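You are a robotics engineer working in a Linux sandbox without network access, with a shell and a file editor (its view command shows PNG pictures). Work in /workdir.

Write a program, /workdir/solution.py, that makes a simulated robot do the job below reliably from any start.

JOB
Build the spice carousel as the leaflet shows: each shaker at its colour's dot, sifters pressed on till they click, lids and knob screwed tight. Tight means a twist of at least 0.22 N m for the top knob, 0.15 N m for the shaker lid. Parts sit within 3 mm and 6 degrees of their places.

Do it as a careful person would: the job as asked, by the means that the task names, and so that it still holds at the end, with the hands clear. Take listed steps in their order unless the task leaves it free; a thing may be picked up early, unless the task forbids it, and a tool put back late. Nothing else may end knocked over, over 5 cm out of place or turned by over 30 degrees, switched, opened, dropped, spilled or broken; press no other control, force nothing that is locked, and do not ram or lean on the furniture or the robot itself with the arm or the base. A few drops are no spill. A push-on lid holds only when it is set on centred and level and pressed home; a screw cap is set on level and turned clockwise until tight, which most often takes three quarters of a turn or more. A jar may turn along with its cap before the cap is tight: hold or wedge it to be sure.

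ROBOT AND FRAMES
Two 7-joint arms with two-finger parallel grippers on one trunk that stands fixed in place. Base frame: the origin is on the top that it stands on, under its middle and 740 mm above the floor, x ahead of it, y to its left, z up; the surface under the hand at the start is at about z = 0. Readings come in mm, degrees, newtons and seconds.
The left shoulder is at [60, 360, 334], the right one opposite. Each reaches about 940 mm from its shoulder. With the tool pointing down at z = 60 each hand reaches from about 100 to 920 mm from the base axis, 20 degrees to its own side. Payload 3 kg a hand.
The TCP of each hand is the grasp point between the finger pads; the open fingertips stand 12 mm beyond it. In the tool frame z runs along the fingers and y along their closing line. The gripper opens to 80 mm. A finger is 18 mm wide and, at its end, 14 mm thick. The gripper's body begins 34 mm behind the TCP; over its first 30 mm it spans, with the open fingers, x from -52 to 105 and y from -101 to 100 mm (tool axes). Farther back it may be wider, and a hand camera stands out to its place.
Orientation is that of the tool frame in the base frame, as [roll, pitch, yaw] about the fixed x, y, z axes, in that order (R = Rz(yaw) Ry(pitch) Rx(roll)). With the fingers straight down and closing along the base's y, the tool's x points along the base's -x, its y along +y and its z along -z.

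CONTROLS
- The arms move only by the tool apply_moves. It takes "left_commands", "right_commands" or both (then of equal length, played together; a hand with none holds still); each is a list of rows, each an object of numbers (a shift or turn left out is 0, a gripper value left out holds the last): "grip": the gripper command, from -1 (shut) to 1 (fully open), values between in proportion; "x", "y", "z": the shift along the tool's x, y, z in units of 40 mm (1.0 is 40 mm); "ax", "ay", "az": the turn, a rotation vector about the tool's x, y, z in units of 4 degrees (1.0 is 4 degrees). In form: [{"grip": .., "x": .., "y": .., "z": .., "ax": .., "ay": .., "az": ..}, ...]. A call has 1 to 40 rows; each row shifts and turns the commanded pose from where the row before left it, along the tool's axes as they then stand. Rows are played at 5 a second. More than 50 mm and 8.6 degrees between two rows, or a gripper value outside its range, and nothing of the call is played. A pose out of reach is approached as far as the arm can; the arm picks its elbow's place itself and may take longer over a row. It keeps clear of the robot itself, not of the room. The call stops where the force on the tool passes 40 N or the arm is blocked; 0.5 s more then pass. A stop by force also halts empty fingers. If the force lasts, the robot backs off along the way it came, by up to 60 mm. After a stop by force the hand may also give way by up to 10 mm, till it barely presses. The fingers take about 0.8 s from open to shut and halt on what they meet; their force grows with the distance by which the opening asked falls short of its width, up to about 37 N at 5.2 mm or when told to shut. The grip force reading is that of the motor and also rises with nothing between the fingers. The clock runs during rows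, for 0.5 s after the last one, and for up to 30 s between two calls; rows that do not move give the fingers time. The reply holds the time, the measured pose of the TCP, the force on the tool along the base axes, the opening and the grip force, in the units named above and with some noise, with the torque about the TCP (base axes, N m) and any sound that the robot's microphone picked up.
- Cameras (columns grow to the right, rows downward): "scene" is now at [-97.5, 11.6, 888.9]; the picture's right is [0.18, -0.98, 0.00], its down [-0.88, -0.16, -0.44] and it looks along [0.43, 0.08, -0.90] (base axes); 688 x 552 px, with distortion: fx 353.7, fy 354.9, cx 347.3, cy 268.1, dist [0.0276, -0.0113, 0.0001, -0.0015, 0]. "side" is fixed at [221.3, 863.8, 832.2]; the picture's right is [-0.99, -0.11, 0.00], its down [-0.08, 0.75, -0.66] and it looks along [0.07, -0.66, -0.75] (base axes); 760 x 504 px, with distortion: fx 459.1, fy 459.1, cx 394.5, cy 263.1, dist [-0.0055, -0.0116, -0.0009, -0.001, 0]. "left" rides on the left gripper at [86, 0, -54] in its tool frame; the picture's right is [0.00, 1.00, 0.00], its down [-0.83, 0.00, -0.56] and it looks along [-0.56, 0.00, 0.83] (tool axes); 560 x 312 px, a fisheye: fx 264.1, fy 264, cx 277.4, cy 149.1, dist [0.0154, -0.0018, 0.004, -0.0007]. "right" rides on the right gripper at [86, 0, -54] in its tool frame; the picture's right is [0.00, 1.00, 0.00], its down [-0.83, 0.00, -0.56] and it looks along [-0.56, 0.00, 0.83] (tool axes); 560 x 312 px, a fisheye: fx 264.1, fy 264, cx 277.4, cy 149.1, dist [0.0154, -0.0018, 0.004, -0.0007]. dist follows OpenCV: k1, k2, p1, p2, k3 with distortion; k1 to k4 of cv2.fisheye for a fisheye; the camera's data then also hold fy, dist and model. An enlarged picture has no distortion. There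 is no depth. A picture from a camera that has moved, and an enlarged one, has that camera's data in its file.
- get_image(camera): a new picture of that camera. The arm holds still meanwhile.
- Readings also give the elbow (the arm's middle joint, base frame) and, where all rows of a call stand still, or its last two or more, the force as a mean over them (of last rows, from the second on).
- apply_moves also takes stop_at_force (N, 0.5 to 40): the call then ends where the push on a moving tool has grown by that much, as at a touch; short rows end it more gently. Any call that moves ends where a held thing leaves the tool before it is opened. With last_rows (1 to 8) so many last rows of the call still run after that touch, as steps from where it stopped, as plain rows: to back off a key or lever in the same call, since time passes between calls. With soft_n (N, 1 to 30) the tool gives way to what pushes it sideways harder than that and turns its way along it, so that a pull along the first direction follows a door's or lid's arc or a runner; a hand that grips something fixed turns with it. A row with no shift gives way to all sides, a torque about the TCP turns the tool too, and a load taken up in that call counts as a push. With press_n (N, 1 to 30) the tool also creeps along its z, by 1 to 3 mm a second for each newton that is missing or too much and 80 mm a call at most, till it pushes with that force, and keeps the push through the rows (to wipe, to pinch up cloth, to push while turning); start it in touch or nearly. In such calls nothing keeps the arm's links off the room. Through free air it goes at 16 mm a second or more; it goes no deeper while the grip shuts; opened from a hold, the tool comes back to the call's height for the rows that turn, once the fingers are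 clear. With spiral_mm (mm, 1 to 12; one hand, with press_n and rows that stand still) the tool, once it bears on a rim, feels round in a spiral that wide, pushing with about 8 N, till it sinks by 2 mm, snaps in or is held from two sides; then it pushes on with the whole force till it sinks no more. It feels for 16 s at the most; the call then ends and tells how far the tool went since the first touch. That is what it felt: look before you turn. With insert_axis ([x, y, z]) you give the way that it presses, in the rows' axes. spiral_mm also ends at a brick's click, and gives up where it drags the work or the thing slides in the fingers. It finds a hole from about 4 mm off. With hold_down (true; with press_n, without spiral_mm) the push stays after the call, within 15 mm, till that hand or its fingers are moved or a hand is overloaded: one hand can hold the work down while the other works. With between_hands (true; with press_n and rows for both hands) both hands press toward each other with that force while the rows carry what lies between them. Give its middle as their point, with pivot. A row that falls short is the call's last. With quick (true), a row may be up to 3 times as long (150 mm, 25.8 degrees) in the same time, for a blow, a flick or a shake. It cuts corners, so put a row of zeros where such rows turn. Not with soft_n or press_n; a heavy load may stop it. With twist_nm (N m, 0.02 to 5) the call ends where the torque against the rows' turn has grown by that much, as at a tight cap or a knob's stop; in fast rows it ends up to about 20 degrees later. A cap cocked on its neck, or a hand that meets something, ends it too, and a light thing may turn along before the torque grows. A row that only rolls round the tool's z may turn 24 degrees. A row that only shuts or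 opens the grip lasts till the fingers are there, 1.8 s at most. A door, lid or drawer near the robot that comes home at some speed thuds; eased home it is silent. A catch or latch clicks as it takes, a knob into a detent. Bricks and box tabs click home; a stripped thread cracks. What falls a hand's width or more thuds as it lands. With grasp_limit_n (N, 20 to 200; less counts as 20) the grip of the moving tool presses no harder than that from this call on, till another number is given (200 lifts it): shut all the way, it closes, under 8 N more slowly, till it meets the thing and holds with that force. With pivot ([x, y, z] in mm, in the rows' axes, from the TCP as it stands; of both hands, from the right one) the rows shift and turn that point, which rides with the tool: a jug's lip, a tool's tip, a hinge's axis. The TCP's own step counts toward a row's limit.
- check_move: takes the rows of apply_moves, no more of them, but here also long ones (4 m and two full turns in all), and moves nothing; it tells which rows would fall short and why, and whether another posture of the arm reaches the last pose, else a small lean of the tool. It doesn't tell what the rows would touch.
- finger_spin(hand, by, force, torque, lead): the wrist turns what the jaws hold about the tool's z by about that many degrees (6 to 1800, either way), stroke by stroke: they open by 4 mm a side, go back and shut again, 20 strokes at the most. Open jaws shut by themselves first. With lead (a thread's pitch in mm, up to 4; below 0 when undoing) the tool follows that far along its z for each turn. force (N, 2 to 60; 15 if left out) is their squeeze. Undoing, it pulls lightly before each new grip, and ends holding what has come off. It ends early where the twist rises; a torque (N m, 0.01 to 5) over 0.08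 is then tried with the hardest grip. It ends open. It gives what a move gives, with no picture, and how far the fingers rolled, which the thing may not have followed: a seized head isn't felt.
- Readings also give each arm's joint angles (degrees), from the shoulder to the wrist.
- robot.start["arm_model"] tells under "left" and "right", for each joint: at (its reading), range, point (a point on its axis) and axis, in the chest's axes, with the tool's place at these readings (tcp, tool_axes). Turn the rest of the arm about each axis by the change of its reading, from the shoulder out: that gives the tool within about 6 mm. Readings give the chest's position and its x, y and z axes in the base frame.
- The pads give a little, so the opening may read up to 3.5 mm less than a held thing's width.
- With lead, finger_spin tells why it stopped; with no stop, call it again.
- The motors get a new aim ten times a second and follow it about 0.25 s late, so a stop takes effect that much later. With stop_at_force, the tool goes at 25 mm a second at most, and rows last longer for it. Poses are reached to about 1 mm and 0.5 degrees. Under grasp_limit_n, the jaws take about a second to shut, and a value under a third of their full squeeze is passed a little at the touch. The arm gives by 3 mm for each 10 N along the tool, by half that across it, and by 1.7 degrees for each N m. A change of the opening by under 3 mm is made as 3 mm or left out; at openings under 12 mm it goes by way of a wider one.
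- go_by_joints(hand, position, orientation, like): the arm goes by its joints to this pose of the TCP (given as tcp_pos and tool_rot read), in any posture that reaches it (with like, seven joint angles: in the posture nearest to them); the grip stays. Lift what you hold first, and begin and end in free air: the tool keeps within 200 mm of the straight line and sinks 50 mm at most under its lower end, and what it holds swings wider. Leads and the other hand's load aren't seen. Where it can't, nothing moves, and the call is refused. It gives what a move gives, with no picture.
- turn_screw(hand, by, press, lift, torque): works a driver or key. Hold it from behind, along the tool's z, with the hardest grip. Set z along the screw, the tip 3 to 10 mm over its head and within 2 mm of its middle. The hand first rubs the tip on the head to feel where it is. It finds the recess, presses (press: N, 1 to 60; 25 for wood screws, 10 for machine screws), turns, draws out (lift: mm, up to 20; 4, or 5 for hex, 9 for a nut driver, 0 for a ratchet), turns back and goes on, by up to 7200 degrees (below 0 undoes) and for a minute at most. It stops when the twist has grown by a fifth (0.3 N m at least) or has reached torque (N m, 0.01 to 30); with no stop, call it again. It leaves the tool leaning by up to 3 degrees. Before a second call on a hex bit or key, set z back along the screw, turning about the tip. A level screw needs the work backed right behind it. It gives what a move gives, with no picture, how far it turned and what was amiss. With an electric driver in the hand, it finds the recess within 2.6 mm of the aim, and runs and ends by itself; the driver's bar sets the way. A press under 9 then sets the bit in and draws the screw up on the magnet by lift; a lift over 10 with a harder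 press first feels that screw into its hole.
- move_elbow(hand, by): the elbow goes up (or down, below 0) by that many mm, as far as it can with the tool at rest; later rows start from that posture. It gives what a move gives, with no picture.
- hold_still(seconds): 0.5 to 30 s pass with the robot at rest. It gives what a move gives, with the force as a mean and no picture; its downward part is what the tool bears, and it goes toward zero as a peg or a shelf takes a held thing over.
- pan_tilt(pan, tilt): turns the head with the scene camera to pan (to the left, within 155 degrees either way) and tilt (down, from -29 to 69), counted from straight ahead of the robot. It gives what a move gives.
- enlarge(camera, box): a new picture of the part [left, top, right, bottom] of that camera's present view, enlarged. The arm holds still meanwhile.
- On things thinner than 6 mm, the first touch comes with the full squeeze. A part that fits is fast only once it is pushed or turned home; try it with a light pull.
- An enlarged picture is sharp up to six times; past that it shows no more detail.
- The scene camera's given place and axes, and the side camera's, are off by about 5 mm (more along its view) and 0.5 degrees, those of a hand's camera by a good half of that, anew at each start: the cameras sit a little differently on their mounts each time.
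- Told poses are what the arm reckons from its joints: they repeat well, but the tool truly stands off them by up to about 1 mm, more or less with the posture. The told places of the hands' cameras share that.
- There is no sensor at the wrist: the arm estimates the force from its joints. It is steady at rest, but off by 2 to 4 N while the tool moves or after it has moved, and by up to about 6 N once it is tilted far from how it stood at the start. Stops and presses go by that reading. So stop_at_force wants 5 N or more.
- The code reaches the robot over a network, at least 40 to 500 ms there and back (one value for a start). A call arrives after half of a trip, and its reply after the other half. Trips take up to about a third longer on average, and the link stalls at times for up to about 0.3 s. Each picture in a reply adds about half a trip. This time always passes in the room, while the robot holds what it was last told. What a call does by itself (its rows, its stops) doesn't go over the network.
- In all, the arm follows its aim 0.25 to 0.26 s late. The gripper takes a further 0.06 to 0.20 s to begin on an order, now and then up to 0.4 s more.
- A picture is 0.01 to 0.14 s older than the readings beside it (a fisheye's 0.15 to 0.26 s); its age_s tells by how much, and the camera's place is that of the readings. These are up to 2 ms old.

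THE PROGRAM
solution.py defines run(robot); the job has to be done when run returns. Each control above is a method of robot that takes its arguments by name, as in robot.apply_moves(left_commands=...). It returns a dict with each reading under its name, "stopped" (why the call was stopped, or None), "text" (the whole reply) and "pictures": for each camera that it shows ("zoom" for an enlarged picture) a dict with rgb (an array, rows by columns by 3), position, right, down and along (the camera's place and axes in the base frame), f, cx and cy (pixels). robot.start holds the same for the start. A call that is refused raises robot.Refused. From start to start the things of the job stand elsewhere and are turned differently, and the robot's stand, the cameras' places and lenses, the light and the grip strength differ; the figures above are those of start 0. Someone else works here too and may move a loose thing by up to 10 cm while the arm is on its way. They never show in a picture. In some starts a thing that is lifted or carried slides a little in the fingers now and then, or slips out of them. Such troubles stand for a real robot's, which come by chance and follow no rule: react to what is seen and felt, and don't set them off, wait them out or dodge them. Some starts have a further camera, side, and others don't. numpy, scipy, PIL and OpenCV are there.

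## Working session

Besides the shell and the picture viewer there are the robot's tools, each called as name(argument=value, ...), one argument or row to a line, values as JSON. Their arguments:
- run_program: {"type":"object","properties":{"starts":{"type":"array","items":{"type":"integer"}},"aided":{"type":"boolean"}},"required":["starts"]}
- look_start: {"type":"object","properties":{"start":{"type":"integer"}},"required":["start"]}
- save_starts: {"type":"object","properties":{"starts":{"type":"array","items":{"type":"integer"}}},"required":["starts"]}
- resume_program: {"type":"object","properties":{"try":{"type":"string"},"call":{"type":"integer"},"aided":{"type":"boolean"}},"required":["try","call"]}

Start 0 reads:
time_s: 0.0
left_tcp_pos: [610.9, 286.7, 337.2]
left_tool_rot: [-179.9, 0.0, -179.9]
left_wrist_force: [0.0, 0.0, 0.0]
left_moment: [0.0, 0.0, 0.0]
left_finger_gap: 80.0
left_grasp_force: 0.1
left_joint angles: [4.3, 1.2, 3.3, 116.4, 0.0, 62.4, 7.7]
left_elbow: [148.1, 349.1, 648.0]
right_tcp_pos: [534.0, -152.2, 307.2]
right_tool_rot: [180.0, 0.0, -180.0]
right_wrist_force: [0.0, 0.0, 0.0]
right_moment: [0.0, 0.0, 0.0]
right_finger_gap: 80.0
right_grasp_force: 0.1
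right_joint angles: [18.0, -3.6, 5.6, 126.6, 0.4, 56.9, 23.4]
right_elbow: [117.0, -332.8, 655.2]
chest position: [-0.0, -0.0, 334.0]
chest axes: [[1.0, -0.0002, 0.0], [0.0002, 1.0, 0.0], [0.0, 0.0, 1.0]]
head pan, tilt: [10.4, 63.9]
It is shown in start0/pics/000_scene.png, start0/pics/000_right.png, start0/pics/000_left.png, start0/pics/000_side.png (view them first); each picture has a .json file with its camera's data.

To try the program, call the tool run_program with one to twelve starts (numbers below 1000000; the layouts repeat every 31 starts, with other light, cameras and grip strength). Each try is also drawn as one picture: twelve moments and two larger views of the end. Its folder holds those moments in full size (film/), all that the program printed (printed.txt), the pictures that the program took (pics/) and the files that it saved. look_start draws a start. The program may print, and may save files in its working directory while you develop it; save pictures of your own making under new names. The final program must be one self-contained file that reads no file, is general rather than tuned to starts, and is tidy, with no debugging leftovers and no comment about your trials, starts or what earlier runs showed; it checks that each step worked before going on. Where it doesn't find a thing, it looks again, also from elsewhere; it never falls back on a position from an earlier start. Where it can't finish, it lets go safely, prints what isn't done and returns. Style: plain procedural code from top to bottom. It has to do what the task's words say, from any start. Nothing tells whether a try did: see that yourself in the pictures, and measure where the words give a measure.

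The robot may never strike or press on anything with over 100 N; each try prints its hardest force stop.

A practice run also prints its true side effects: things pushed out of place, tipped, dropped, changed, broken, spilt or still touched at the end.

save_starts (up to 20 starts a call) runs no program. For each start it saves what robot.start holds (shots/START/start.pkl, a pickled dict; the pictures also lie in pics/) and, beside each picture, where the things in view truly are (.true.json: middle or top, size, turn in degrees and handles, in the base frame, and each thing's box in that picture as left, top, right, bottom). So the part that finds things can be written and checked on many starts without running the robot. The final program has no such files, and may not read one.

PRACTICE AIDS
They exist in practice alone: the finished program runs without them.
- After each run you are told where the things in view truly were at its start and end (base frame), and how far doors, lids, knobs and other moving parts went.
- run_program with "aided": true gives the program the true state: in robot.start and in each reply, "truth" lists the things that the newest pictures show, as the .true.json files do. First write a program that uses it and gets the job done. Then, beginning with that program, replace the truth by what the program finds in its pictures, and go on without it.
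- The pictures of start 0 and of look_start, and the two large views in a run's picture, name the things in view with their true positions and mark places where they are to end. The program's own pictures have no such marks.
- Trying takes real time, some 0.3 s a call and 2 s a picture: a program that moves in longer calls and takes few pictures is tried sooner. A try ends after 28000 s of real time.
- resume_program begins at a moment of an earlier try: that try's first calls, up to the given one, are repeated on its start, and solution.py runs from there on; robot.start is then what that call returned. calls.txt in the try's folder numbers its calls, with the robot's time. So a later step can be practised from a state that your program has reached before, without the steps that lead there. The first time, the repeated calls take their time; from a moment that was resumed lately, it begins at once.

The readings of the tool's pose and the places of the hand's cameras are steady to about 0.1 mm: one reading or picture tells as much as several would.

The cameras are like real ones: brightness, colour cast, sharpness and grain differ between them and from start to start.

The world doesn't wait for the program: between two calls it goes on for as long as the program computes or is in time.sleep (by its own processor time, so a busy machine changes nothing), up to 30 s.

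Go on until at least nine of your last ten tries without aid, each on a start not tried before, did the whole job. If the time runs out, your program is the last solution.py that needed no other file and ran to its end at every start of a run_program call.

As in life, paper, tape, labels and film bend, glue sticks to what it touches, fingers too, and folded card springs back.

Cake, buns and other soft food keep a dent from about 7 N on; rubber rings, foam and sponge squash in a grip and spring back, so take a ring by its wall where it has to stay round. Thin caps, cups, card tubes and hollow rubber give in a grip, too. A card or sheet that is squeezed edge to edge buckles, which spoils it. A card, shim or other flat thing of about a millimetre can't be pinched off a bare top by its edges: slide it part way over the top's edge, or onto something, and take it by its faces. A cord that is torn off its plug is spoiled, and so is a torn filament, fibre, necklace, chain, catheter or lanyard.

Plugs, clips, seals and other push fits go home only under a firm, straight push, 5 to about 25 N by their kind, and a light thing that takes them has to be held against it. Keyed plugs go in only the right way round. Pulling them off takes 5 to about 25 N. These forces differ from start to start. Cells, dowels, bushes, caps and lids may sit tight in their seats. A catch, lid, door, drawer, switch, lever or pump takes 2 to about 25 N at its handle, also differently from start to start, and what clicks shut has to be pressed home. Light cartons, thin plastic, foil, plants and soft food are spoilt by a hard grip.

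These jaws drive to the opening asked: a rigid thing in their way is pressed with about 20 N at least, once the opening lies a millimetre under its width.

```bash
cd /workdir; ls -laR . | head -50; for f in start0/pics/*.json; do echo $f; cat $f; echo; done; nproc; free -g; python3 --version; pip list 2>/dev/null
```

```text
.:
total 16
drwxr-xr-x  4 agent agent 4096 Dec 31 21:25 .
drwxr-xr-x 22 root  root  4096 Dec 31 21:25 ..
drwxr-xr-x  2 agent agent 4096 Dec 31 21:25 pics
drwxr-xr-x  3 agent agent 4096 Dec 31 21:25 start0

./pics:
total 8
drwxr-xr-x 2 agent agent 4096 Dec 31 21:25 .
drwxr-xr-x 4 agent agent 4096 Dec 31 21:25 ..

./start0:
total 12
drwxr-xr-x 3 agent agent 4096 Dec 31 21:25 .
drwxr-xr-x 4 agent agent 4096 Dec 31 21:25 ..
drwxr-xr-x 2 agent agent 4096 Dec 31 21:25 pics

./start0/pics:
total 1536
drwxr-xr-x 2 agent agent   4096 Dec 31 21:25 .
drwxr-xr-x 3 agent agent   4096 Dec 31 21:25 ..
-rw-r--r-- 1 agent agent    268 Jan  1  1970 000_left.json
-rw-r--r-- 1 agent agent 242484 Jan  1  1970 000_left.png
-rw-r--r-- 1 agent agent    268 Jan  1  1970 000_right.json
-rw-r--r-- 1 agent agent 230255 Jan  1  1970 000_right.png
-rw-r--r-- 1 agent agent    273 Jan  1  1970 000_scene.json
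-rw-r--r-- 1 agent agent 572807 Jan  1  1970 000_scene.png
-rw-r--r-- 1 agent agent    276 Jan  1  1970 000_side.json
-rw-r--r-- 1 agent agent 495045 Jan  1  1970 000_side.png
start0/pics/000_left.json
{"position": [524.0, 285.9, 391.5], "right": [0.0002, 1.0, 0.0003], "down": [0.8262, -0.0003, 0.5634], "along": [0.5634, 0.0002, -0.8262], "f": 264.1, "cx": 277.4, "cy": 149.1, "fy": 264.0, "dist": [0.0154, -0.0018, 0.004, -0.0007], "model": "fisheye", "age_s": 0.197}
start0/pics/000_right.json
{"position": [447.9, -152.5, 361.5], "right": [0.0012, 1.0, 0.001], "down": [0.8266, -0.0016, 0.5628], "along": [0.5628, 0.0002, -0.8266], "f": 264.1, "cx": 277.4, "cy": 149.1, "fy": 264.0, "dist": [0.0154, -0.0018, 0.004, -0.0007], "model": "fisheye", "age_s": 0.169}
start0/pics/000_scene.json
{"position": [-97.5, 11.6, 888.9], "right": [0.1807, -0.9835, 0.0], "down": [-0.8835, -0.1623, -0.4395], "along": [0.4322, 0.0794, -0.8983], "f": 353.7, "cx": 347.3, "cy": 268.1, "fy": 354.9, "dist": [0.0276, -0.0113, 0.0001, -0.0015, 0], "model": "radial", "age_s": 0.034}
start0/pics/000_side.json
{"position": [221.3, 863.8, 832.2], "right": [-0.9941, -0.1082, 0.0], "down": [-0.0813, 0.7472, -0.6597], "along": [0.0714, -0.6558, -0.7516], "f": 459.1, "cx": 394.5, "cy": 263.1, "fy": 459.1, "dist": [-0.0055, -0.0116, -0.0009, -0.001, 0], "model": "radial", "age_s": 0.033}
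2
               total        used        free      shared  buff/cache   available
Mem:               3           0           3           0           0           3
Swap:              0           0           0
Python 3.13.15
```

View /workdir/start0/pics/000_scene.png

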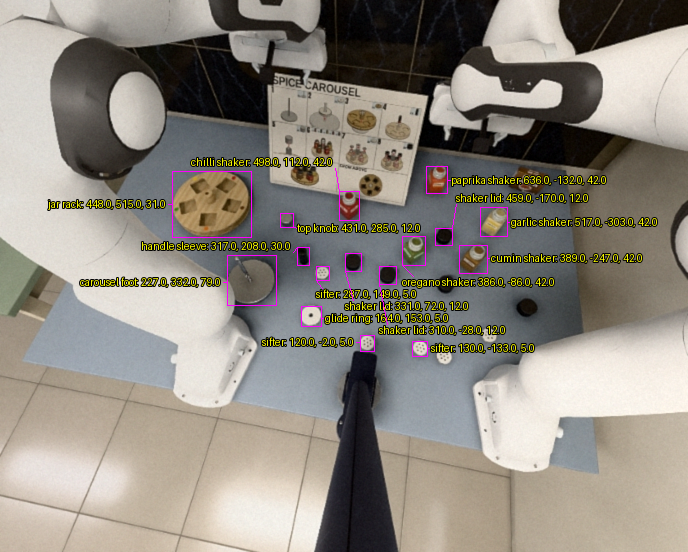

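View /workdir/start0/pics/000_right.png

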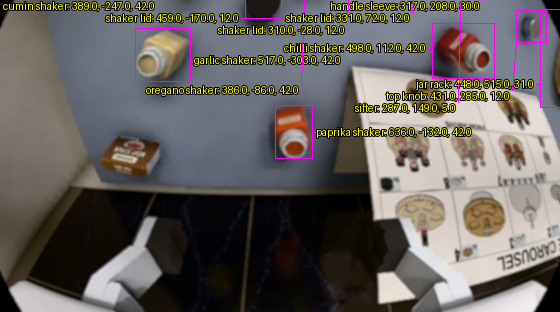

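View /workdir/start0/pics/000_left.png

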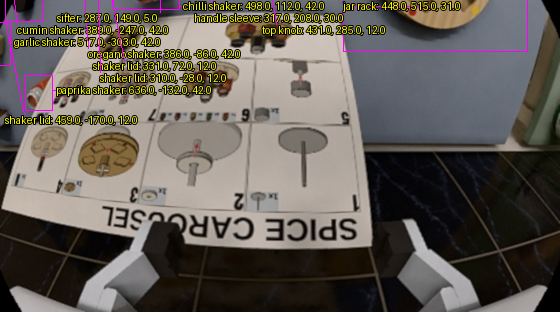

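View /workdir/start0/pics/000_side.png

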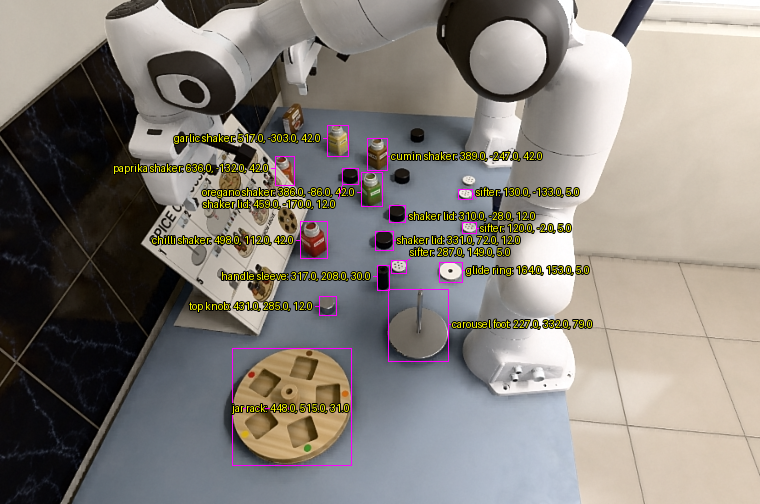

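save_starts(
  starts=[0,1,2,3,4,5,6,7,8,9,10,11,12,13,14,15],
)

```text
shots/0: start.pkl, pics/000_scene.true.json, pics/000_right.true.json, pics/000_left.true.json, pics/000_side.true.json
shots/1: start.pkl, pics/000_scene.true.json, pics/000_right.true.json, pics/000_left.true.json, pics/000_side.true.json
shots/2: start.pkl, pics/000_scene.true.json, pics/000_right.true.json, pics/000_left.true.json, pics/000_side.true.json
shots/3: start.pkl, pics/000_scene.true.json, pics/000_right.true.json, pics/000_left.true.json, pics/000_side.true.json
shots/4: start.pkl, pics/000_scene.true.json, pics/000_right.true.json, pics/000_left.true.json, pics/000_side.true.json
shots/5: start.pkl, pics/000_scene.true.json, pics/000_right.true.json, pics/000_left.true.json, pics/000_side.true.json
shots/6: start.pkl, pics/000_scene.true.json, pics/000_right.true.json, pics/000_left.true.json, pics/000_side.true.json
shots/7: start.pkl, pics/000_scene.true.json, pics/000_right.true.json, pics/000_left.true.json, pics/000_side.true.json
shots/8: start.pkl, pics/000_scene.true.json, pics/000_right.true.json, pics/000_left.true.json, pics/000_side.true.json
shots/9: start.pkl, pics/000_scene.true.json, pics/000_right.true.json, pics/000_left.true.json, pics/000_side.true.json
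shots/10: start.pkl, pics/000_scene.true.json, pics/000_right.true.json, pics/000_left.true.json, pics/000_side.true.json
shots/11: start.pkl, pics/000_scene.true.json, pics/000_right.true.json, pics/000_left.true.json, pics/000_side.true.json
shots/12: start.pkl, pics/000_scene.true.json, pics/000_right.true.json, pics/000_left.true.json, pics/000_side.true.json
shots/13: start.pkl, pics/000_scene.true.json, pics/000_right.true.json, pics/000_left.true.json, pics/000_side.true.json
shots/14: start.pkl, pics/000_scene.true.json, pics/000_right.true.json, pics/000_left.true.json, pics/000_side.true.json
shots/15: start.pkl, pics/000_scene.true.json, pics/000_right.true.json, pics/000_left.true.json, pics/000_side.true.json
```

```bash
cd /workdir; python3 -c "
import numpy, scipy, cv2, PIL
print(numpy.__version__, scipy.__version__, cv2.__version__, PIL.__version__)"; python3 -c "import matplotlib" ; python3 -c "import sklearn"; python3 -c "import torch"; which gcc g++ cc; lscpu | head -30
```

```text
2.3.5 1.16.1 4.12.0 12.3.0Traceback (most recent call last):
  File "<string>", line 1, in <module>
    import matplotlib
ModuleNotFoundError: No module named 'matplotlib'
Traceback (most recent call last):
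  File "<string>", line 1, in <module>
    import sklearn
ModuleNotFoundError: No module named 'sklearn'
Traceback (most recent call last):
  File "<string>", line 1, in <module>
    import torch
ModuleNotFoundError: No module named 'torch'
which: no gcc in (/usr/local/sbin:/usr/local/bin:/usr/sbin:/usr/bin:/sbin:/bin)
which: no g++ in (/usr/local/sbin:/usr/local/bin:/usr/sbin:/usr/bin:/sbin:/bin)
which: no cc in (/usr/local/sbin:/usr/local/bin:/usr/sbin:/usr/bin:/sbin:/bin)
bash: lscpu: command not found
```

```bash
cd /workdir; ls shots/0 shots/0/pics; cat shots/0/pics/000_scene.true.json; echo; python3 -c "
import pickle
d=pickle.load(open('shots/0/start.pkl','rb'))
for k,v in d.items():
    if k=='pictures':
        for c,p in v.items():
            print(c,{kk:(vv if kk!='rgb' else vv.shape) for kk,vv in p.items()})
    else: print(k,':',v)
"
```

```text
shots/0:
pics
start.pkl

shots/0/pics:
000_left.json
000_left.png
000_left.true.json
000_right.json
000_right.png
000_right.true.json
000_scene.json
000_scene.png
000_scene.true.json
000_side.json
000_side.png
000_side.true.json
{"time_s": 0.0, "things": [{"name": "carousel foot", "centre": [227.0, 332.0, 79.0], "size": [128.0, 128.0, 157.0], "yaw": 83.0, "tilt": 0, "foot_top_z": [0.0, 157.0], "box": [227, 255, 276, 305]}, {"name": "glide ring", "centre": [164.0, 153.0, 5.0], "size": [52.0, 49.0, 9.0], "yaw": 142.0, "tilt": 0, "foot_top_z": [0.0, 9.0], "box": [301, 306, 321, 326]}, {"name": "jar rack", "centre": [448.0, 515.0, 31.0], "size": [216.0, 216.0, 62.0], "yaw": -6.0, "tilt": 0, "foot_top_z": [0.0, 62.0], "box": [172, 171, 251, 237]}, {"name": "handle sleeve", "centre": [317.0, 208.0, 30.0], "size": [26.0, 25.0, 60.0], "yaw": -165.0, "tilt": 0, "foot_top_z": [0.0, 60.0], "box": [297, 247, 309, 265]}, {"name":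 "cumin shaker", "centre": [389.0, -247.0, 42.0], "size": [44.0, 44.0, 83.0], "yaw": -124.0, "tilt": 0, "foot_top_z": [0.0, 83.0], "box": [459, 245, 487, 273]}, {"name": "chilli shaker", "centre": [498.0, 112.0, 42.0], "size": [44.0, 44.0, 83.0], "yaw": -37.0, "tilt": 0, "foot_top_z": [0.0, 83.0], "box": [339, 191, 359, 220]}, {"name": "garlic shaker", "centre": [517.0, -303.0, 42.0], "size": [44.0, 44.0, 83.0], "yaw": -119.0, "tilt": 0, "foot_top_z": [0.0, 83.0], "box": [480, 207, 507, 236]}, {"name": "oregano shaker", "centre": [386.0, -86.0, 42.0], "size": [44.0, 44.0, 83.0], "yaw": 131.0, "tilt": 0, "foot_top_z": [0.0, 83.0], "box": [402, 236, 425, 265]}, {"name": "paprika shaker", "centre": [636.0, -132.0, 42.0], "size": [44.0, 44.0, 83.0], "yaw": -167.0, "tilt": 0, "foot_top_z": [0.0, 83.0], "box": [426, 166, 447, 193]}, {"name": "top knob", "centre": [431.0, 285.0, 12.0], "size": [34.0, 34.0, 24.0], "yaw": -143.0, "tilt": 0, "foot_top_z": [0.0, 24.0], "box": [280, 213, 293, 227]}, {"name": "sifter", "centre": [287.0, 149.0, 5.0], "size": [36.0, 36.0, 10.0], "yaw": 104.0, "tilt": 0, "foot_top_z": [0.0, 10.0], "box": [316, 266, 329, 280]}, {"name": "shaker lid", "centre": [331.0, 72.0, 12.0], "size": [44.0, 44.0, 24.0], "yaw": 147.0, "tilt": 0, "foot_top_z": [0.0, 25.0], "box": [345, 253, 361, 271]}, {"name": "sifter", "centre": [120.0, -2.0, 5.0], "size": [36.0, 36.0, 10.0], "yaw": -167.0, "tilt": 0, "foot_top_z": [0.0, 10.0], "box": [360, 335, 374, 351]}, {"name": "shaker lid", "centre": [310.0, -28.0, 12.0], "size": [44.0, 44.0, 24.0], "yaw": -169.0, "tilt": 0, "foot_top_z": [0.0, 25.0], "box": [379, 266, 396, 284]}, {"name": "sifter", "centre": [130.0, -133.0, 5.0], "size": [36.0, 36.0, 10.0], "yaw": -99.0, "tilt": 0, "foot_top_z": [0.0, 10.0], "box": [412, 341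, 427, 356]}, {"name": "shaker lid", "centre": [459.0, -170.0, 12.0], "size": [44.0, 44.0, 24.0], "yaw": 154.0, "tilt": 0, "foot_top_z": [0.0, 25.0], "box": [435, 228, 452, 245]}]}
stopped : None
text : time_s: 0.0
left_tcp_pos: [610.9, 286.7, 337.2]
left_tool_rot: [-179.9, 0.0, -179.9]
left_wrist_force: [0.0, 0.0, 0.0]
left_moment: [0.0, 0.0, 0.0]
left_finger_gap: 80.0
left_grasp_force: 0.1
left_joint angles: [4.3, 1.2, 3.3, 116.4, 0.0, 62.4, 7.7]
left_elbow: [148.1, 349.1, 648.0]
right_tcp_pos: [534.0, -152.2, 307.2]
right_tool_rot: [180.0, 0.0, -180.0]
right_wrist_force: [0.0, 0.0, 0.0]
right_moment: [0.0, 0.0, 0.0]
right_finger_gap: 80.0
right_grasp_force: 0.1
right_joint angles: [18.0, -3.6, 5.6, 126.6, 0.4, 56.9, 23.4]
right_elbow: [117.0, -332.8, 655.2]
chest position: [-0.0, -0.0, 334.0]
chest axes: [[1.0, -0.0002, 0.0], [0.0002, 1.0, 0.0], [0.0, 0.0, 1.0]]
head pan, tilt: [10.4, 63.9]
time_s : 0.0
left_tcp_pos : [610.9, 286.7, 337.2]
left_tool_rot : [-179.9, 0.0, -179.9]
left_wrist_force : [0.0, 0.0, 0.0]
left_moment : [0.0, 0.0, 0.0]
left_finger_gap : 80.0
left_grasp_force : 0.1
left_joint angles : [4.3, 1.2, 3.3, 116.4, 0.0, 62.4, 7.7]
left_elbow : [148.1, 349.1, 648.0]
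right_tcp_pos : [534.0, -152.2, 307.2]
right_tool_rot : [180.0, 0.0, -180.0]
right_wrist_force : [0.0, 0.0, 0.0]
right_moment : [0.0, 0.0, 0.0]
right_finger_gap : 80.0
right_grasp_force : 0.1
right_joint angles : [18.0, -3.6, 5.6, 126.6, 0.4, 56.9, 23.4]
right_elbow : [117.0, -332.8, 655.2]
chest position : [-0.0, -0.0, 334.0]
chest axes : [[1.0, -0.0002, 0.0], [0.0002, 1.0, 0.0], [0.0, 0.0, 1.0]]
head pan, tilt : [10.4, 63.9]
scene {'position': array([-97.5,  11.6, 888.9]), 'right': array([ 0.1807, -0.9835,  0.    ]), 'down': array([-0.8835, -0.1623, -0.4395]), 'along': array([ 0.4322,  0.0794, -0.8983]), 'f': 353.7, 'cx': 347.3, 'cy': 268.1, 'fy': 354.9, 'dist': array([ 0.0276, -0.0113,  0.0001, -0.0015,  0.    ]), 'model': 'radial', 'age_s': 0.034, 'rgb': (552, 688, 3)}
right {'position': array([ 447.9, -152.5,  361.5]), 'right': array([0.0012, 1.    , 0.001 ]), 'down': array([ 0.8266, -0.0016,  0.5628]), 'along': array([ 5.628e-01,  2.000e-04, -8.266e-01]), 'f': 264.1, 'cx': 277.4, 'cy': 149.1, 'fy': 264.0, 'dist': array([ 0.0154, -0.0018,  0.004 , -0.0007]), 'model': 'fisheye', 'age_s': 0.169, 'rgb': (312, 560, 3)}
left {'position': array([524. , 285.9, 391.5]), 'right': array([2.e-04, 1.e+00, 3.e-04]), 'down': array([ 8.262e-01, -3.000e-04,  5.634e-01]), 'along': array([ 5.634e-01,  2.000e-04, -8.262e-01]), 'f': 264.1, 'cx': 277.4, 'cy': 149.1, 'fy': 264.0, 'dist': array([ 0.0154, -0.0018,  0.004 , -0.0007]), 'model': 'fisheye', 'age_s': 0.197, 'rgb': (312, 560, 3)}
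side {'position': array([221.3, 863.8, 832.2]), 'right': array([-0.9941, -0.1082,  0.    ]), 'down': array([-0.0813,  0.7472, -0.6597]), 'along': array([ 0.0714, -0.6558, -0.7516]), 'f': 459.1, 'cx': 394.5, 'cy': 263.1, 'fy': 459.1, 'dist': array([-0.0055, -0.0116, -0.0009, -0.001 ,  0.    ]), 'model': 'radial', 'age_s': 0.033, 'rgb': (504, 760, 3)}
arm_model : {'left': {'at': [4.27, 1.17, 3.3, 116.37, -0.02, 62.42, 7.66], 'range': [[-164.0, 164.0], [-99.0, 99.0], [-164.0, 164.0], [6.0, 174.0], [-164.0, 164.0], [-33.0, 179.0], [-209.0, 119.0]], 'point': [[60.0, 360.0, 0.0], [60.0, 360.0, 0.0], [66.4, 359.5, 316.0], [148.2, 348.6, 314.3], [523.5, 298.6, 210.0], [523.5, 298.6, 210.0], [610.8, 286.9, 103.0]], 'axis': [[0.0, 0.0, -1.0], [0.0745, 0.9972, 0.0], [-0.0203, 0.0015, -0.9998], [0.1318, 0.9913, -0.0012], [-0.879, 0.1174, 0.4622], [0.132, 0.9913, -0.0009], [-0.0007, 0.001, 1.0]], 'slides': [False, False, False, False, False, False, False], 'tcp': [610.9, 286.8, 3.0], 'tool_axes': [[-1.0, -0.0014, -0.0007], [-0.0014, 1.0, -0.001], [0.0007, -0.001, -1.0]]}, 'right': {'at': [18.01, -3.57, 5.61, 126.61, 0.4, 56.95, 23.37], 'range': [[-164.0, 164.0], [-99.0, 99.0], [-164.0, 164.0], [6.0, 174.0], [-164.0, 164.0], [-33.0, 179.0], [-209.0, 119.0]], 'point': [[60.0, -360.0, 0.0], [60.0, -360.0, 0.0], [41.3, -366.1, 315.4], [116.7, -333.1, 320.5], [453.2, -187.0, 180.2], [453.2, -187.0, 180.2], [534.0, -152.1, 73.2]], 'axis': [[0.0, 0.0, 1.0], [-0.3091, 0.951, 0.0], [-0.0592, -0.0192, 0.9981], [-0.4004, 0.9163, -0.0061], [0.7693, 0.3325, -0.5455], [-0.3969, 0.9179, -0.0002], [0.0, -0.0002, -1.0]], 'slides': [False, False, False, False, False, False, False], 'tcp': [534.0, -152.1, -26.8], 'tool_axes': [[-1.0, -0.0002, 0.0], [-0.0002, 1.0, -0.0002], [0.0, -0.0002, -1.0]]}}
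```

```bash
cd /workdir; mkdir -p v; python3 -c "
import pickle, numpy as np, cv2
from PIL import Image
for g in range(4):
    ims=[]
    for s in range(g*4,g*4+4):
        d=pickle.load(open(f'shots/{s}/start.pkl','rb'))
        im=d['pictures']['scene']['rgb']
        print(s, im.shape, list(d['pictures']), d['head pan, tilt'], d['left_tcp_pos'], d['right_tcp_pos'], d['chest position'], d['pictures']['scene']['position'], d['pictures']['scene']['f'],d['pictures']['left']['f'],d['pictures']['left']['rgb'].shape)
        ims.append(cv2.resize(im,(688,552)))
    Image.fromarray(np.vstack([np.hstack(ims[:2]),np.hstack(ims[2:])])).save(f'v/g{g}.png')
"
```

```text
0 (552, 688, 3) ['scene', 'right', 'left', 'side'] [10.4, 63.9] [610.9, 286.7, 337.2] [534.0, -152.2, 307.2] [-0.0, -0.0, 334.0] [-97.5  11.6 888.9] 353.7 264.1 (312, 560, 3)
1 (552, 688, 3) ['scene', 'right', 'left', 'side'] [18.2, 65.0] [557.0, 410.9, 334.1] [546.2, -103.2, 253.8] [-0.1, 0.0, 333.9] [-100.6   19.5  887.1] 274.0 264.1 (312, 560, 3)
2 (552, 688, 3) ['scene', 'right', 'left', 'side'] [22.1, 65.4] [501.3, 184.6, 298.4] [514.9, -205.5, 304.2] [0.1, 0.1, 334.2] [-102.9   23.2  887.3] 338.3 264.1 (312, 560, 3)
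3 (552, 688, 3) ['scene', 'right', 'left', 'side'] [7.1, 65.0] [562.7, 70.0, 324.2] [546.1, -416.7, 286.2] [-0.2, 0.1, 334.1] [-98.4   7.7 887.7] 275.2 264.1 (312, 560, 3)
4 (552, 688, 3) ['scene', 'right', 'left', 'side'] [11.9, 63.4] [554.1, 75.6, 256.8] [505.2, -346.0, 323.5] [-0.1, -0.0, 333.8] [-97.1  13.3 889.6] 293.0 264.1 (312, 560, 3)
5 (552, 688, 3) ['scene', 'right', 'left', 'side'] [22.8, 66.2] [493.6, 281.8, 324.2] [613.1, -299.7, 322.2] [0.1, -0.1, 334.0] [-104.1   23.5  886.5] 350.4 264.1 (312, 560, 3)
6 (552, 688, 3) ['scene', 'right', 'left', 'side'] [13.0, 60.9] [554.4, 75.5, 311.3] [465.1, -311.3, 303.9] [0.0, -0.1, 334.1] [-94.4  15.2 892.5] 300.0 264.1 (312, 560, 3)
7 (552, 688, 3) ['scene', 'right', 'left', 'side'] [20.1, 63.8] [515.9, 348.7, 294.6] [582.1, -147.1, 352.2] [0.1, 0.0, 334.0] [-100.1   21.9  889.1] 359.3 264.1 (312, 560, 3)
8 (552, 688, 3) ['scene', 'right', 'left', 'side'] [17.2, 57.0] [620.6, 314.5, 320.6] [544.7, -127.8, 322.1] [-0.1, -0.0, 334.1] [-91.3  21.2 897.1] 318.9 264.1 (312, 560, 3)
9 (552, 688, 3) ['scene', 'right', 'left', 'side'] [13.5, 64.0] [545.1, 234.6, 273.5] [527.9, -245.8, 289.4] [-0.1, -0.0, 334.2] [-98.3  14.9 888.9] 361.1 264.1 (312, 560, 3)
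10 (552, 688, 3) ['scene', 'right', 'left', 'side'] [22.0, 64.4] [552.8, 322.8, 300.3] [612.1, -149.6, 315.0] [-0.0, -0.1, 333.8] [-101.6   23.6  888.4] 280.7 264.1 (312, 560, 3)
11 (552, 688, 3) ['scene', 'right', 'left', 'side'] [7.7, 62.1] [639.9, -82.1, 262.0] [427.3, -480.3, 299.5] [0.2, 0.2, 334.1] [-94.8   8.8 891. ] 318.6 264.1 (312, 560, 3)
12 (552, 688, 3) ['scene', 'right', 'left', 'side'] [21.2, 64.6] [561.4, 368.7, 264.3] [586.5, -200.1, 303.5] [-0.2, 0.1, 334.0] [-101.5   22.7  888.2] 301.2 264.1 (312, 560, 3)
13 (552, 688, 3) ['scene', 'right', 'left', 'side'] [17.5, 64.9] [546.7, 220.4, 350.0] [499.3, -258.8, 301.0] [0.0, 0.0, 334.0] [-100.5   18.8  887.9] 349.8 264.1 (312, 560, 3)
14 (552, 688, 3) ['scene', 'right', 'left', 'side'] [12.7, 57.6] [648.1, 123.4, 342.3] [485.8, -371.4, 256.1] [0.1, -0.1, 334.0] [-90.5  15.7 896.4] 297.9 264.1 (312, 560, 3)
15 (552, 688, 3) ['scene', 'right', 'left', 'side'] [19.2, 62.3] [520.3, 312.4, 330.5] [530.5, -180.9, 275.4] [0.1, -0.0, 333.9] [-98.1  21.6 890.7] 276.5 264.1 (312, 560, 3)
```

View /workdir/v/g0.png

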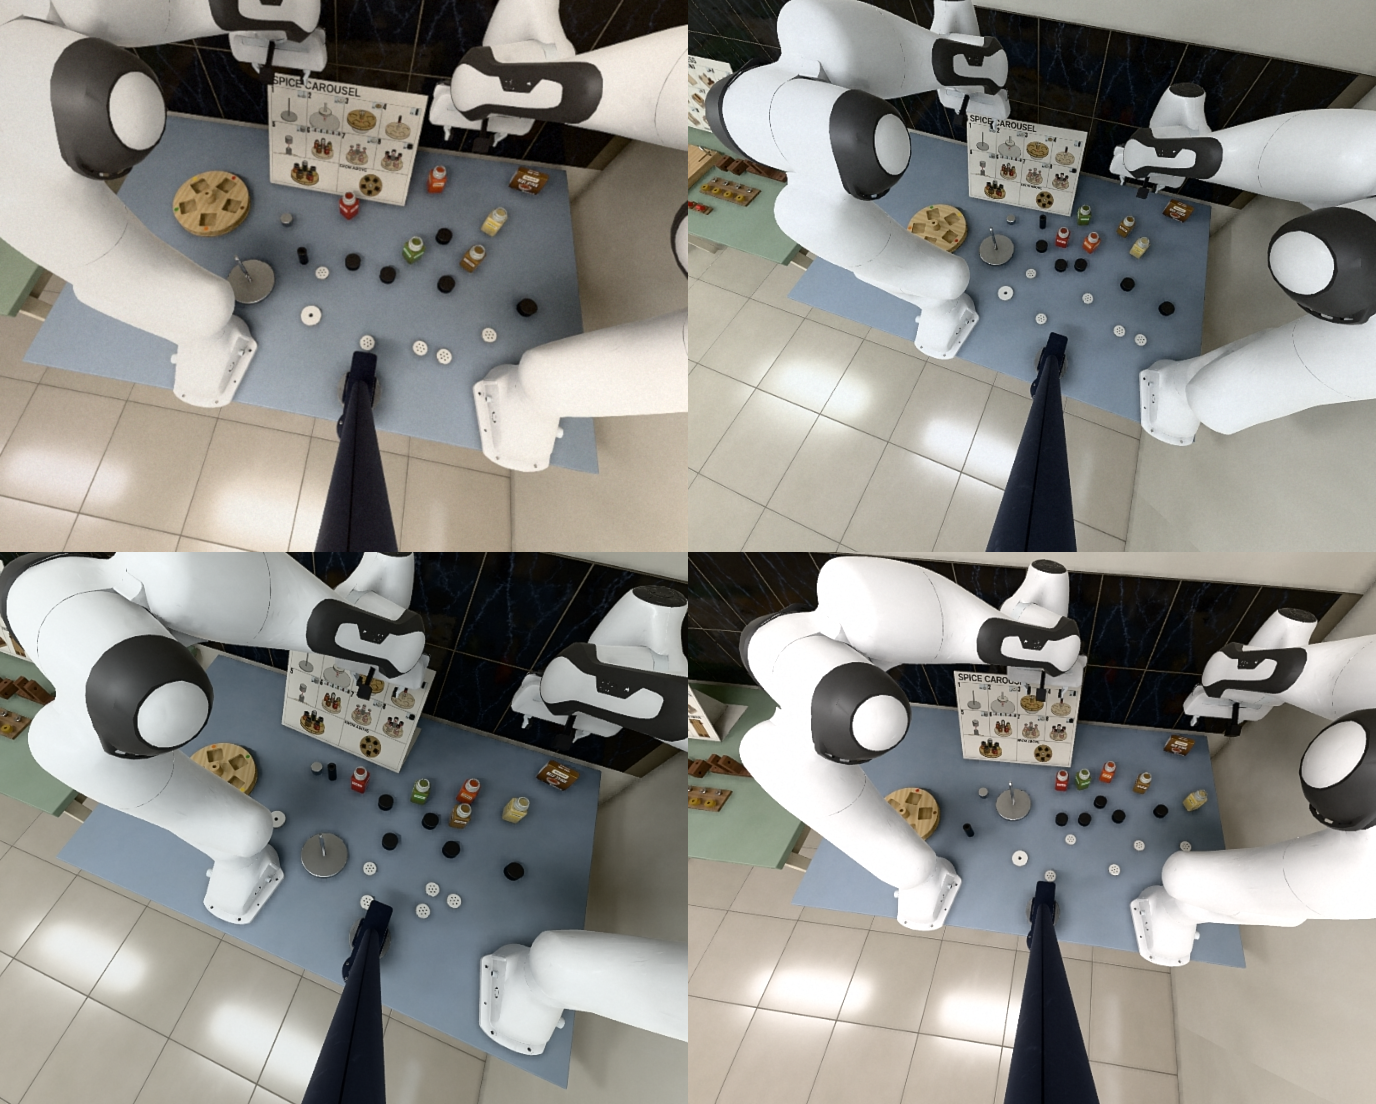

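View /workdir/v/g1.png

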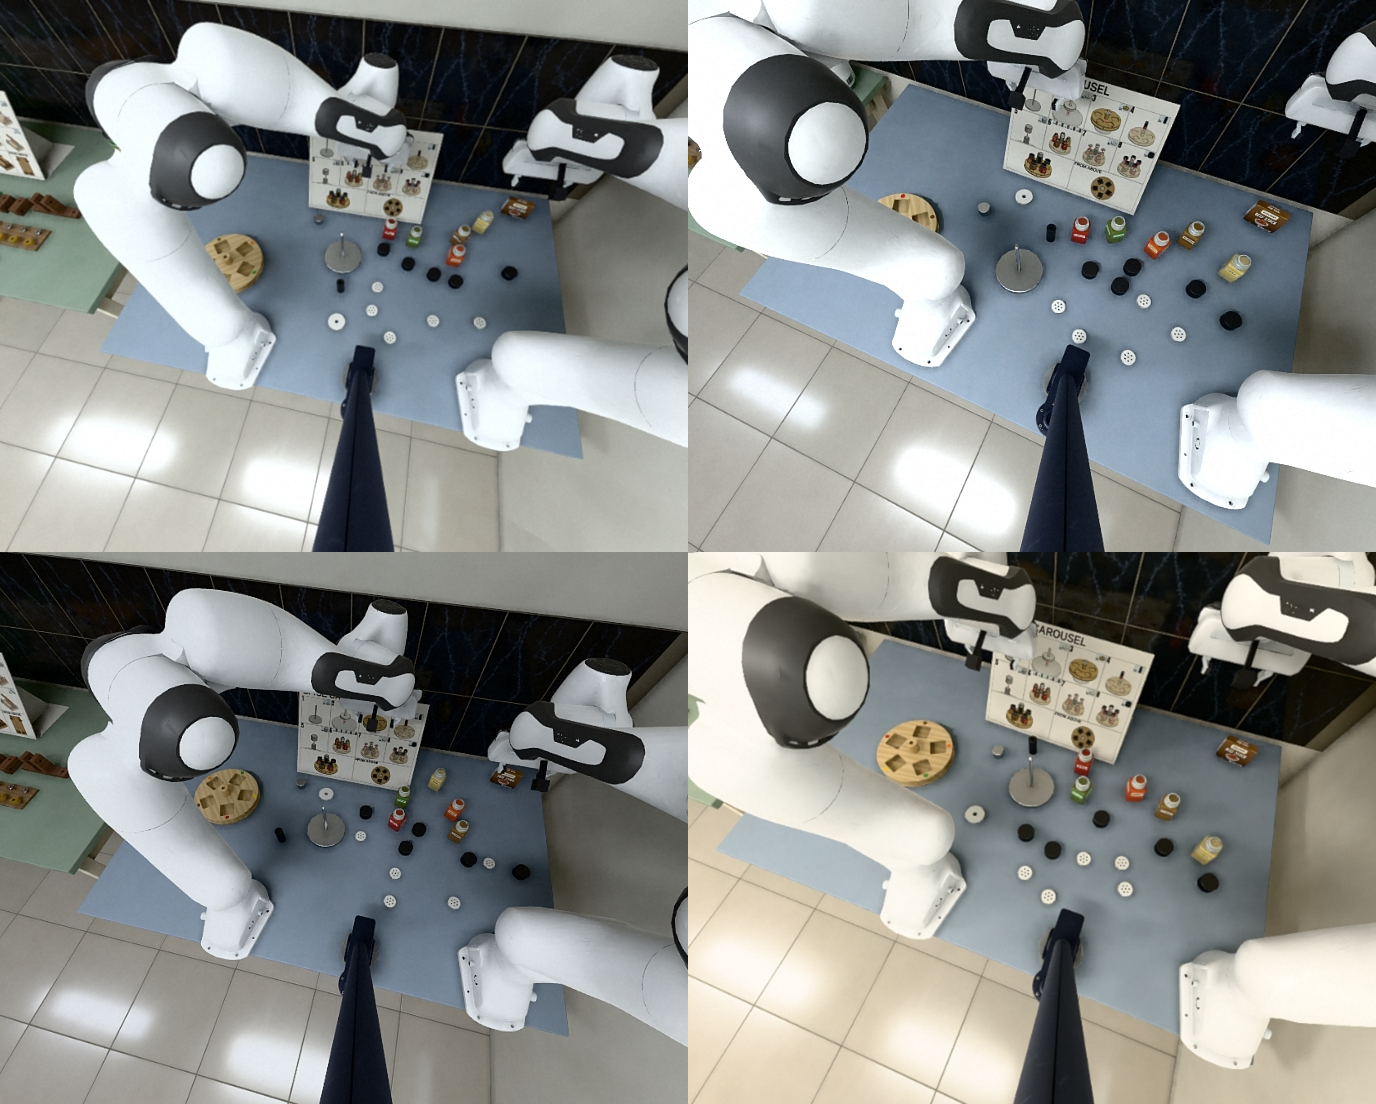

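```bash
cd /workdir; cat > solution.py <<'EOF'
import numpy as np, time
from PIL import Image
def run(robot):
    print([m for m in dir(robot) if not m.startswith('_')])
    print(robot.start.keys())
    print(robot.start.get('truth'))
    boxes={'leaf':[262,65,437,215],'l1':[265,85,350,145],'l2':[345,90,435,150],'l3':[265,125,350,200],'l4':[340,135,430,210],
      'rack':[165,160,260,245],'foot':[220,245,340,330],'jars':[395,200,515,295],'mid':[270,190,370,290],'mast':[320,320,440,450]}
    for k,b in boxes.items():
        r=robot.enlarge(camera='scene',box=b)
        p=r['pictures']['zoom']
        print(k,p['rgb'].shape,{a:b for a,b in p.items() if a!='rgb'}, r.get('time_s'))
        Image.fromarray(p['rgb']).save(f'z_{k}.png')
    print(r['text'])
    print(r.keys())
    for k,b in {'srack':[225,340,360,470],'sfoot':[370,250,470,370],'sj':[290,110,430,270]}.items():
        r=robot.enlarge(camera='side',box=b)
        Image.fromarray(r['pictures']['zoom']['rgb']).save(f'z_{k}.png')
EOF
```

```text
(no output)
```

run_program(
  starts=[0],
  aided=true,
)

```text
start 0: the program ran to its end; ended at 6 s after 13 calls; force stops 0; side effects: none; picture: runs/002_start0/film.png
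truly, at the start (base frame, mm): carousel foot middle [227.0, 332.0, 79.0], turned 83.0 degrees; glide ring middle [164.0, 153.0, 5.0], turned 142.0 degrees; jar rack middle [448.0, 515.0, 31.0], turned -6.0 degrees; handle sleeve middle [317.0, 208.0, 30.0], turned -165.0 degrees; cumin shaker middle [389.0, -247.0, 42.0], turned -124.0 degrees; chilli shaker middle [498.0, 112.0, 42.0], turned -37.0 degrees; garlic shaker middle [517.0, -303.0, 42.0], turned -119.0 degrees; oregano shaker middle [386.0, -86.0, 42.0], turned 131.0 degrees; paprika shaker middle [636.0, -132.0, 42.0], turned -167.0 degrees; top knob middle [431.0, 285.0, 12.0], turned -143.0 degrees; sifter middle [287.0, 149.0, 5.0], turned 104.0 degrees; shaker lid middle [331.0, 72.0, 12.0], turned 147.0 degrees; sifter middle [120.0, -2.0, 5.0], turned -167.0 degrees; shaker lid middle [310.0, -28.0, 12.0], turned -169.0 degrees; sifter middle [130.0, -133.0, 5.0], turned -99.0 degrees; shaker lid middle [459.0, -170.0, 12.0], turned 154.0 degrees
truly, at the end (base frame, mm): carousel foot middle [227.0, 332.0, 79.0], turned 83.0 degrees; glide ring middle [164.0, 153.0, 5.0], turned 142.0 degrees; jar rack middle [448.0, 515.0, 31.0], turned -6.0 degrees; handle sleeve middle [317.0, 208.0, 30.0], turned -165.0 degrees; cumin shaker middle [389.0, -247.0, 42.0], turned -124.0 degrees; chilli shaker middle [498.0, 112.0, 42.0], turned -37.0 degrees; garlic shaker middle [517.0, -303.0, 42.0], turned -119.0 degrees; oregano shaker middle [386.0, -86.0, 42.0], turned 131.0 degrees; paprika shaker middle [636.0, -132.0, 42.0], turned -167.0 degrees; top knob middle [431.0, 285.0, 12.0], turned -143.0 degrees; sifter middle [287.0, 149.0, 5.0], turned 104.0 degrees; shaker lid middle [331.0,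 72.0, 12.0], turned 147.0 degrees; sifter middle [120.0, -2.0, 5.0], turned -167.0 degrees; shaker lid middle [310.0, -28.0, 12.0], turned -169.0 degrees; sifter middle [130.0, -133.0, 5.0], turned -99.0 degrees; shaker lid middle [459.0, -170.0, 12.0], turned 154.0 degrees
308.2, 'cx': 335.3, 'cy': 743.0, 'age_s': 0.021} None
l1 (548, 688, 3) {'position': array([-97.5,  11.5, 888.9]), 'right': array([ 0.1809, -0.9835,  0.    ]), 'down': array([-0.8834, -0.1625, -0.4395]), 'along': array([ 0.4322,  0.0795, -0.8983]), 'f': 2873.9, 'cx': 664.8, 'cy': 1506.4, 'age_s': 0.022} None
l2 (548, 688, 3) {'position': array([-97.5,  11.5, 888.9]), 'right': array([ 0.1809, -0.9835,  0.    ]), 'down': array([-0.8834, -0.1625, -0.4395]), 'along': array([ 0.4322,  0.0795, -0.8983]), 'f': 2714.8, 'cx': 16.8, 'cy': 1401.1, 'age_s': 0.043} None
l3 (548, 688, 3) {'position': array([-97.5,  11.5, 888.9]), 'right': array([ 0.1809, -0.9835,  0.    ]), 'down': array([-0.8834, -0.1625, -0.4395]), 'along': array([ 0.4322,  0.0795, -0.8983]), 'f': 2606.4, 'cx': 635.8, 'cy': 1046.5, 'age_s': 0.021} None
l4 (548, 688, 3) {'position': array([-97.5,  11.5, 888.9]), 'right': array([ 0.1809, -0.9835,  0.    ]), 'down': array([-0.8834, -0.1625, -0.4395]), 'along': array([ 0.4322,  0.0795, -0.8983]), 'f': 2606.4, 'cx': 66.1, 'cy': 973.9, 'age_s': 0.032} None
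rack (548, 688, 3) {'position': array([-97.5,  11.5, 888.9]), 'right': array([ 0.1809, -0.9835,  0.    ]), 'down': array([-0.8834, -0.1625, -0.4395]), 'along': array([ 0.4322,  0.0795, -0.8983]), 'f': 2297.3, 'cx': 1212.4, 'cy': 696.2, 'age_s': 0.047} None
foot (548, 688, 3) {'position': array([-97.5,  11.5, 888.9]), 'right': array([ 0.1809, -0.9835,  0.    ]), 'down': array([-0.8834, -0.1625, -0.4395]), 'along': array([ 0.4322,  0.0795, -0.8983]), 'f': 2038.0, 'cx': 729.6, 'cy': 162.5, 'age_s': 0.025} None
jars (548, 688, 3) {'position': array([-97.5,  11.5, 888.9]), 'right': array([ 0.1809, -0.9835,  0.    ]), 'down': array([-0.8834, -0.1625, -0.4395]), 'along': array([ 0.4322,  0.0795, -0.8983]), 'f': 2038.0, 'cx': -274.7, 'cy': 391.9, 'age_s': 0.032} None
mid (548, 688, 3) {'position': array([-97.5,  11.5, 888.9]), 'right': array([ 0.1809, -0.9835,  0.    ]), 'down': array([-0.8834, -0.1625, -0.4395]), 'along': array([ 0.4322,  0.0795, -0.8983]), 'f': 1946.3, 'cx': 493.6, 'cy': 427.8, 'age_s': 0.054} None
mast (548, 688, 3) {'position': array([-97.5,  11.5, 888.9]), 'right': array([ 0.1809, -0.9835,  0.    ]), 'down': array([-0.8834, -0.1625, -0.4395]), 'along': array([ 0.4322,  0.0795, -0.8983]), 'f': 1508.7, 'cx': 204.6, 'cy': -220.4, 'age_s': 0.021} None
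4.27 times; it has an f, cx and cy of its own
dict_keys(['stopped', 'text', '4.27 times; it has an f, cx and cy of its own', 'truth', 'pictures'])
```

```bash
cd /workdir; ls -R runs/002_start0; head -c 1500 runs/002_start0/printed.txt; cat runs/002_start0/calls.txt; ls
```

```text
runs/002_start0:
calls.txt
film
film.png
pics
printed.txt
solution.py
z_foot.png
z_jars.png
z_l1.png
z_l2.png
z_l3.png
z_l4.png
z_leaf.png
z_mast.png
z_mid.png
z_rack.png
z_sfoot.png
z_sj.png
z_srack.png

runs/002_start0/film:
00_0s.png
01_0s.png
02_0s.png
03_5s.png
04_5s.png
05_5s.png
06_5s.png
07_5s.png
08_5s.png
09_6s.png
10_6s.png
11_6s.png

runs/002_start0/pics:
000_left.json
000_left.png
000_right.json
000_right.png
000_scene.json
000_scene.png
000_side.json
000_side.png
001_zoom.json
001_zoom.png
002_zoom.json
002_zoom.png
003_zoom.json
003_zoom.png
004_zoom.json
004_zoom.png
005_zoom.json
005_zoom.png
006_zoom.json
006_zoom.png
007_zoom.json
007_zoom.png
008_zoom.json
008_zoom.png
009_zoom.json
009_zoom.png
010_zoom.json
010_zoom.png
011_zoom.json
011_zoom.png
012_zoom.json
012_zoom.png
014_zoom.json
014_zoom.png
['Refused', 'start']
dict_keys(['stopped', 'text', 'time_s', 'left_tcp_pos', 'left_tool_rot', 'left_wrist_force', 'left_moment', 'left_finger_gap', 'left_grasp_force', 'left_joint angles', 'left_elbow', 'right_tcp_pos', 'right_tool_rot', 'right_wrist_force', 'right_moment', 'right_finger_gap', 'right_grasp_force', 'right_joint angles', 'right_elbow', 'chest position', 'chest axes', 'head pan, tilt', 'truth', 'pictures', 'arm_model'])
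[{'name': 'carousel foot', 'centre': [227.0, 332.0, 79.0], 'size': [128.0, 128.0, 157.0], 'yaw': 83.0, 'tilt': 0, 'foot_top_z': [0.0, 157.0]}, {'name': 'glide ring', 'centre': [164.0, 153.0, 5.0], 'size': [52.0, 49.0, 9.0], 'yaw': 142.0, 'tilt': 0, 'foot_top_z': [0.0, 9.0]}, {'name': 'jar rack', 'centre': [448.0, 515.0, 31.0], 'size': [216.0, 216.0, 62.0], 'yaw': -6.0, 'tilt': 0, 'foot_top_z': [0.0, 62.0]}, {'name': 'handle sleeve', 'centre': [317.0, 208.0, 30.0], 'size': [26.0, 25.0, 60.0], 'yaw': -165.0, 'tilt': 0, 'foot_top_z': [0.0, 60.0]}, {'name': 'cumin shaker', 'centre': [389.0, -247.0, 42.0], 'size': [44.0, 44.0, 83.0], 'yaw': -124.0, 'tilt': 0, 'foot_top_z': [0.0, 83.0]}, {'name': 'chilli shaker', 'centre': [498.0, 112.0, 42.0], 'size': [44.0, 44.0, 83.0], 'yaw': -37.0, 'tilt': 0, 'foot_top_z': [0.0, 83.0]}, {'name': 'garlic shaker', 'centre': [517.0, -303.0, 42.0], 'size': [44.0, 44.0, 83.0], 'yaw': -119.0, 'tilt': 0, 'foot_top_z': [0.0, 83.0]}, {'name': 'oregano shaker', 'centre': [386.0, -86.0, 42.0], 'size': [44.0, 44.0, 83.0], 'yaw1 0.1 s enlarge
2 0.6 s enlarge
3 1.1 s enlarge
4 1.6 s enlarge
5 2.0 s enlarge
6 2.5 s enlarge
7 3.0 s enlarge
8 3.5 s enlarge
9 4.0 s enlarge
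10 4.4 s enlarge
11 5.0 s enlarge
12 5.4 s enlarge
13 5.9 s enlarge
pics
runs
shots
solution.py
start0
v
```

```bash
cd /workdir; cat > mont.py <<'EOF'
import sys, numpy as np
from PIL import Image
def mont(files,out,cols=2,scale=1.0):
    ims=[Image.open(f).convert('RGB') if isinstance(f,str) else Image.fromarray(f) for f in files]
    ims=[i.resize((int(i.width*scale),int(i.height*scale)),Image.BICUBIC) for i in ims]
    w=max(i.width for i in ims);h=max(i.height for i in ims)
    rows=(len(ims)+cols-1)//cols
    M=Image.new('RGB',(w*cols,h*rows))
    for k,i in enumerate(ims): M.paste(i,((k%cols)*w,(k//cols)*h))
    M.save(out)
if __name__=='__main__':
    mont(sys.argv[4:],sys.argv[1],int(sys.argv[2]),float(sys.argv[3]))
EOF
cd runs/002_start0; python3 ../../mont.py ../../v/a.png 2 1 z_l1.png z_l2.png z_l3.png z_l4.png;  python3 ../../mont.py ../../v/b.png 3 0.9 z_rack.png z_foot.png z_jars.png z_mid.png z_srack.png z_sfoot.png z_sj.png z_mast.png z_leaf.png
```

```text
(no output)
```

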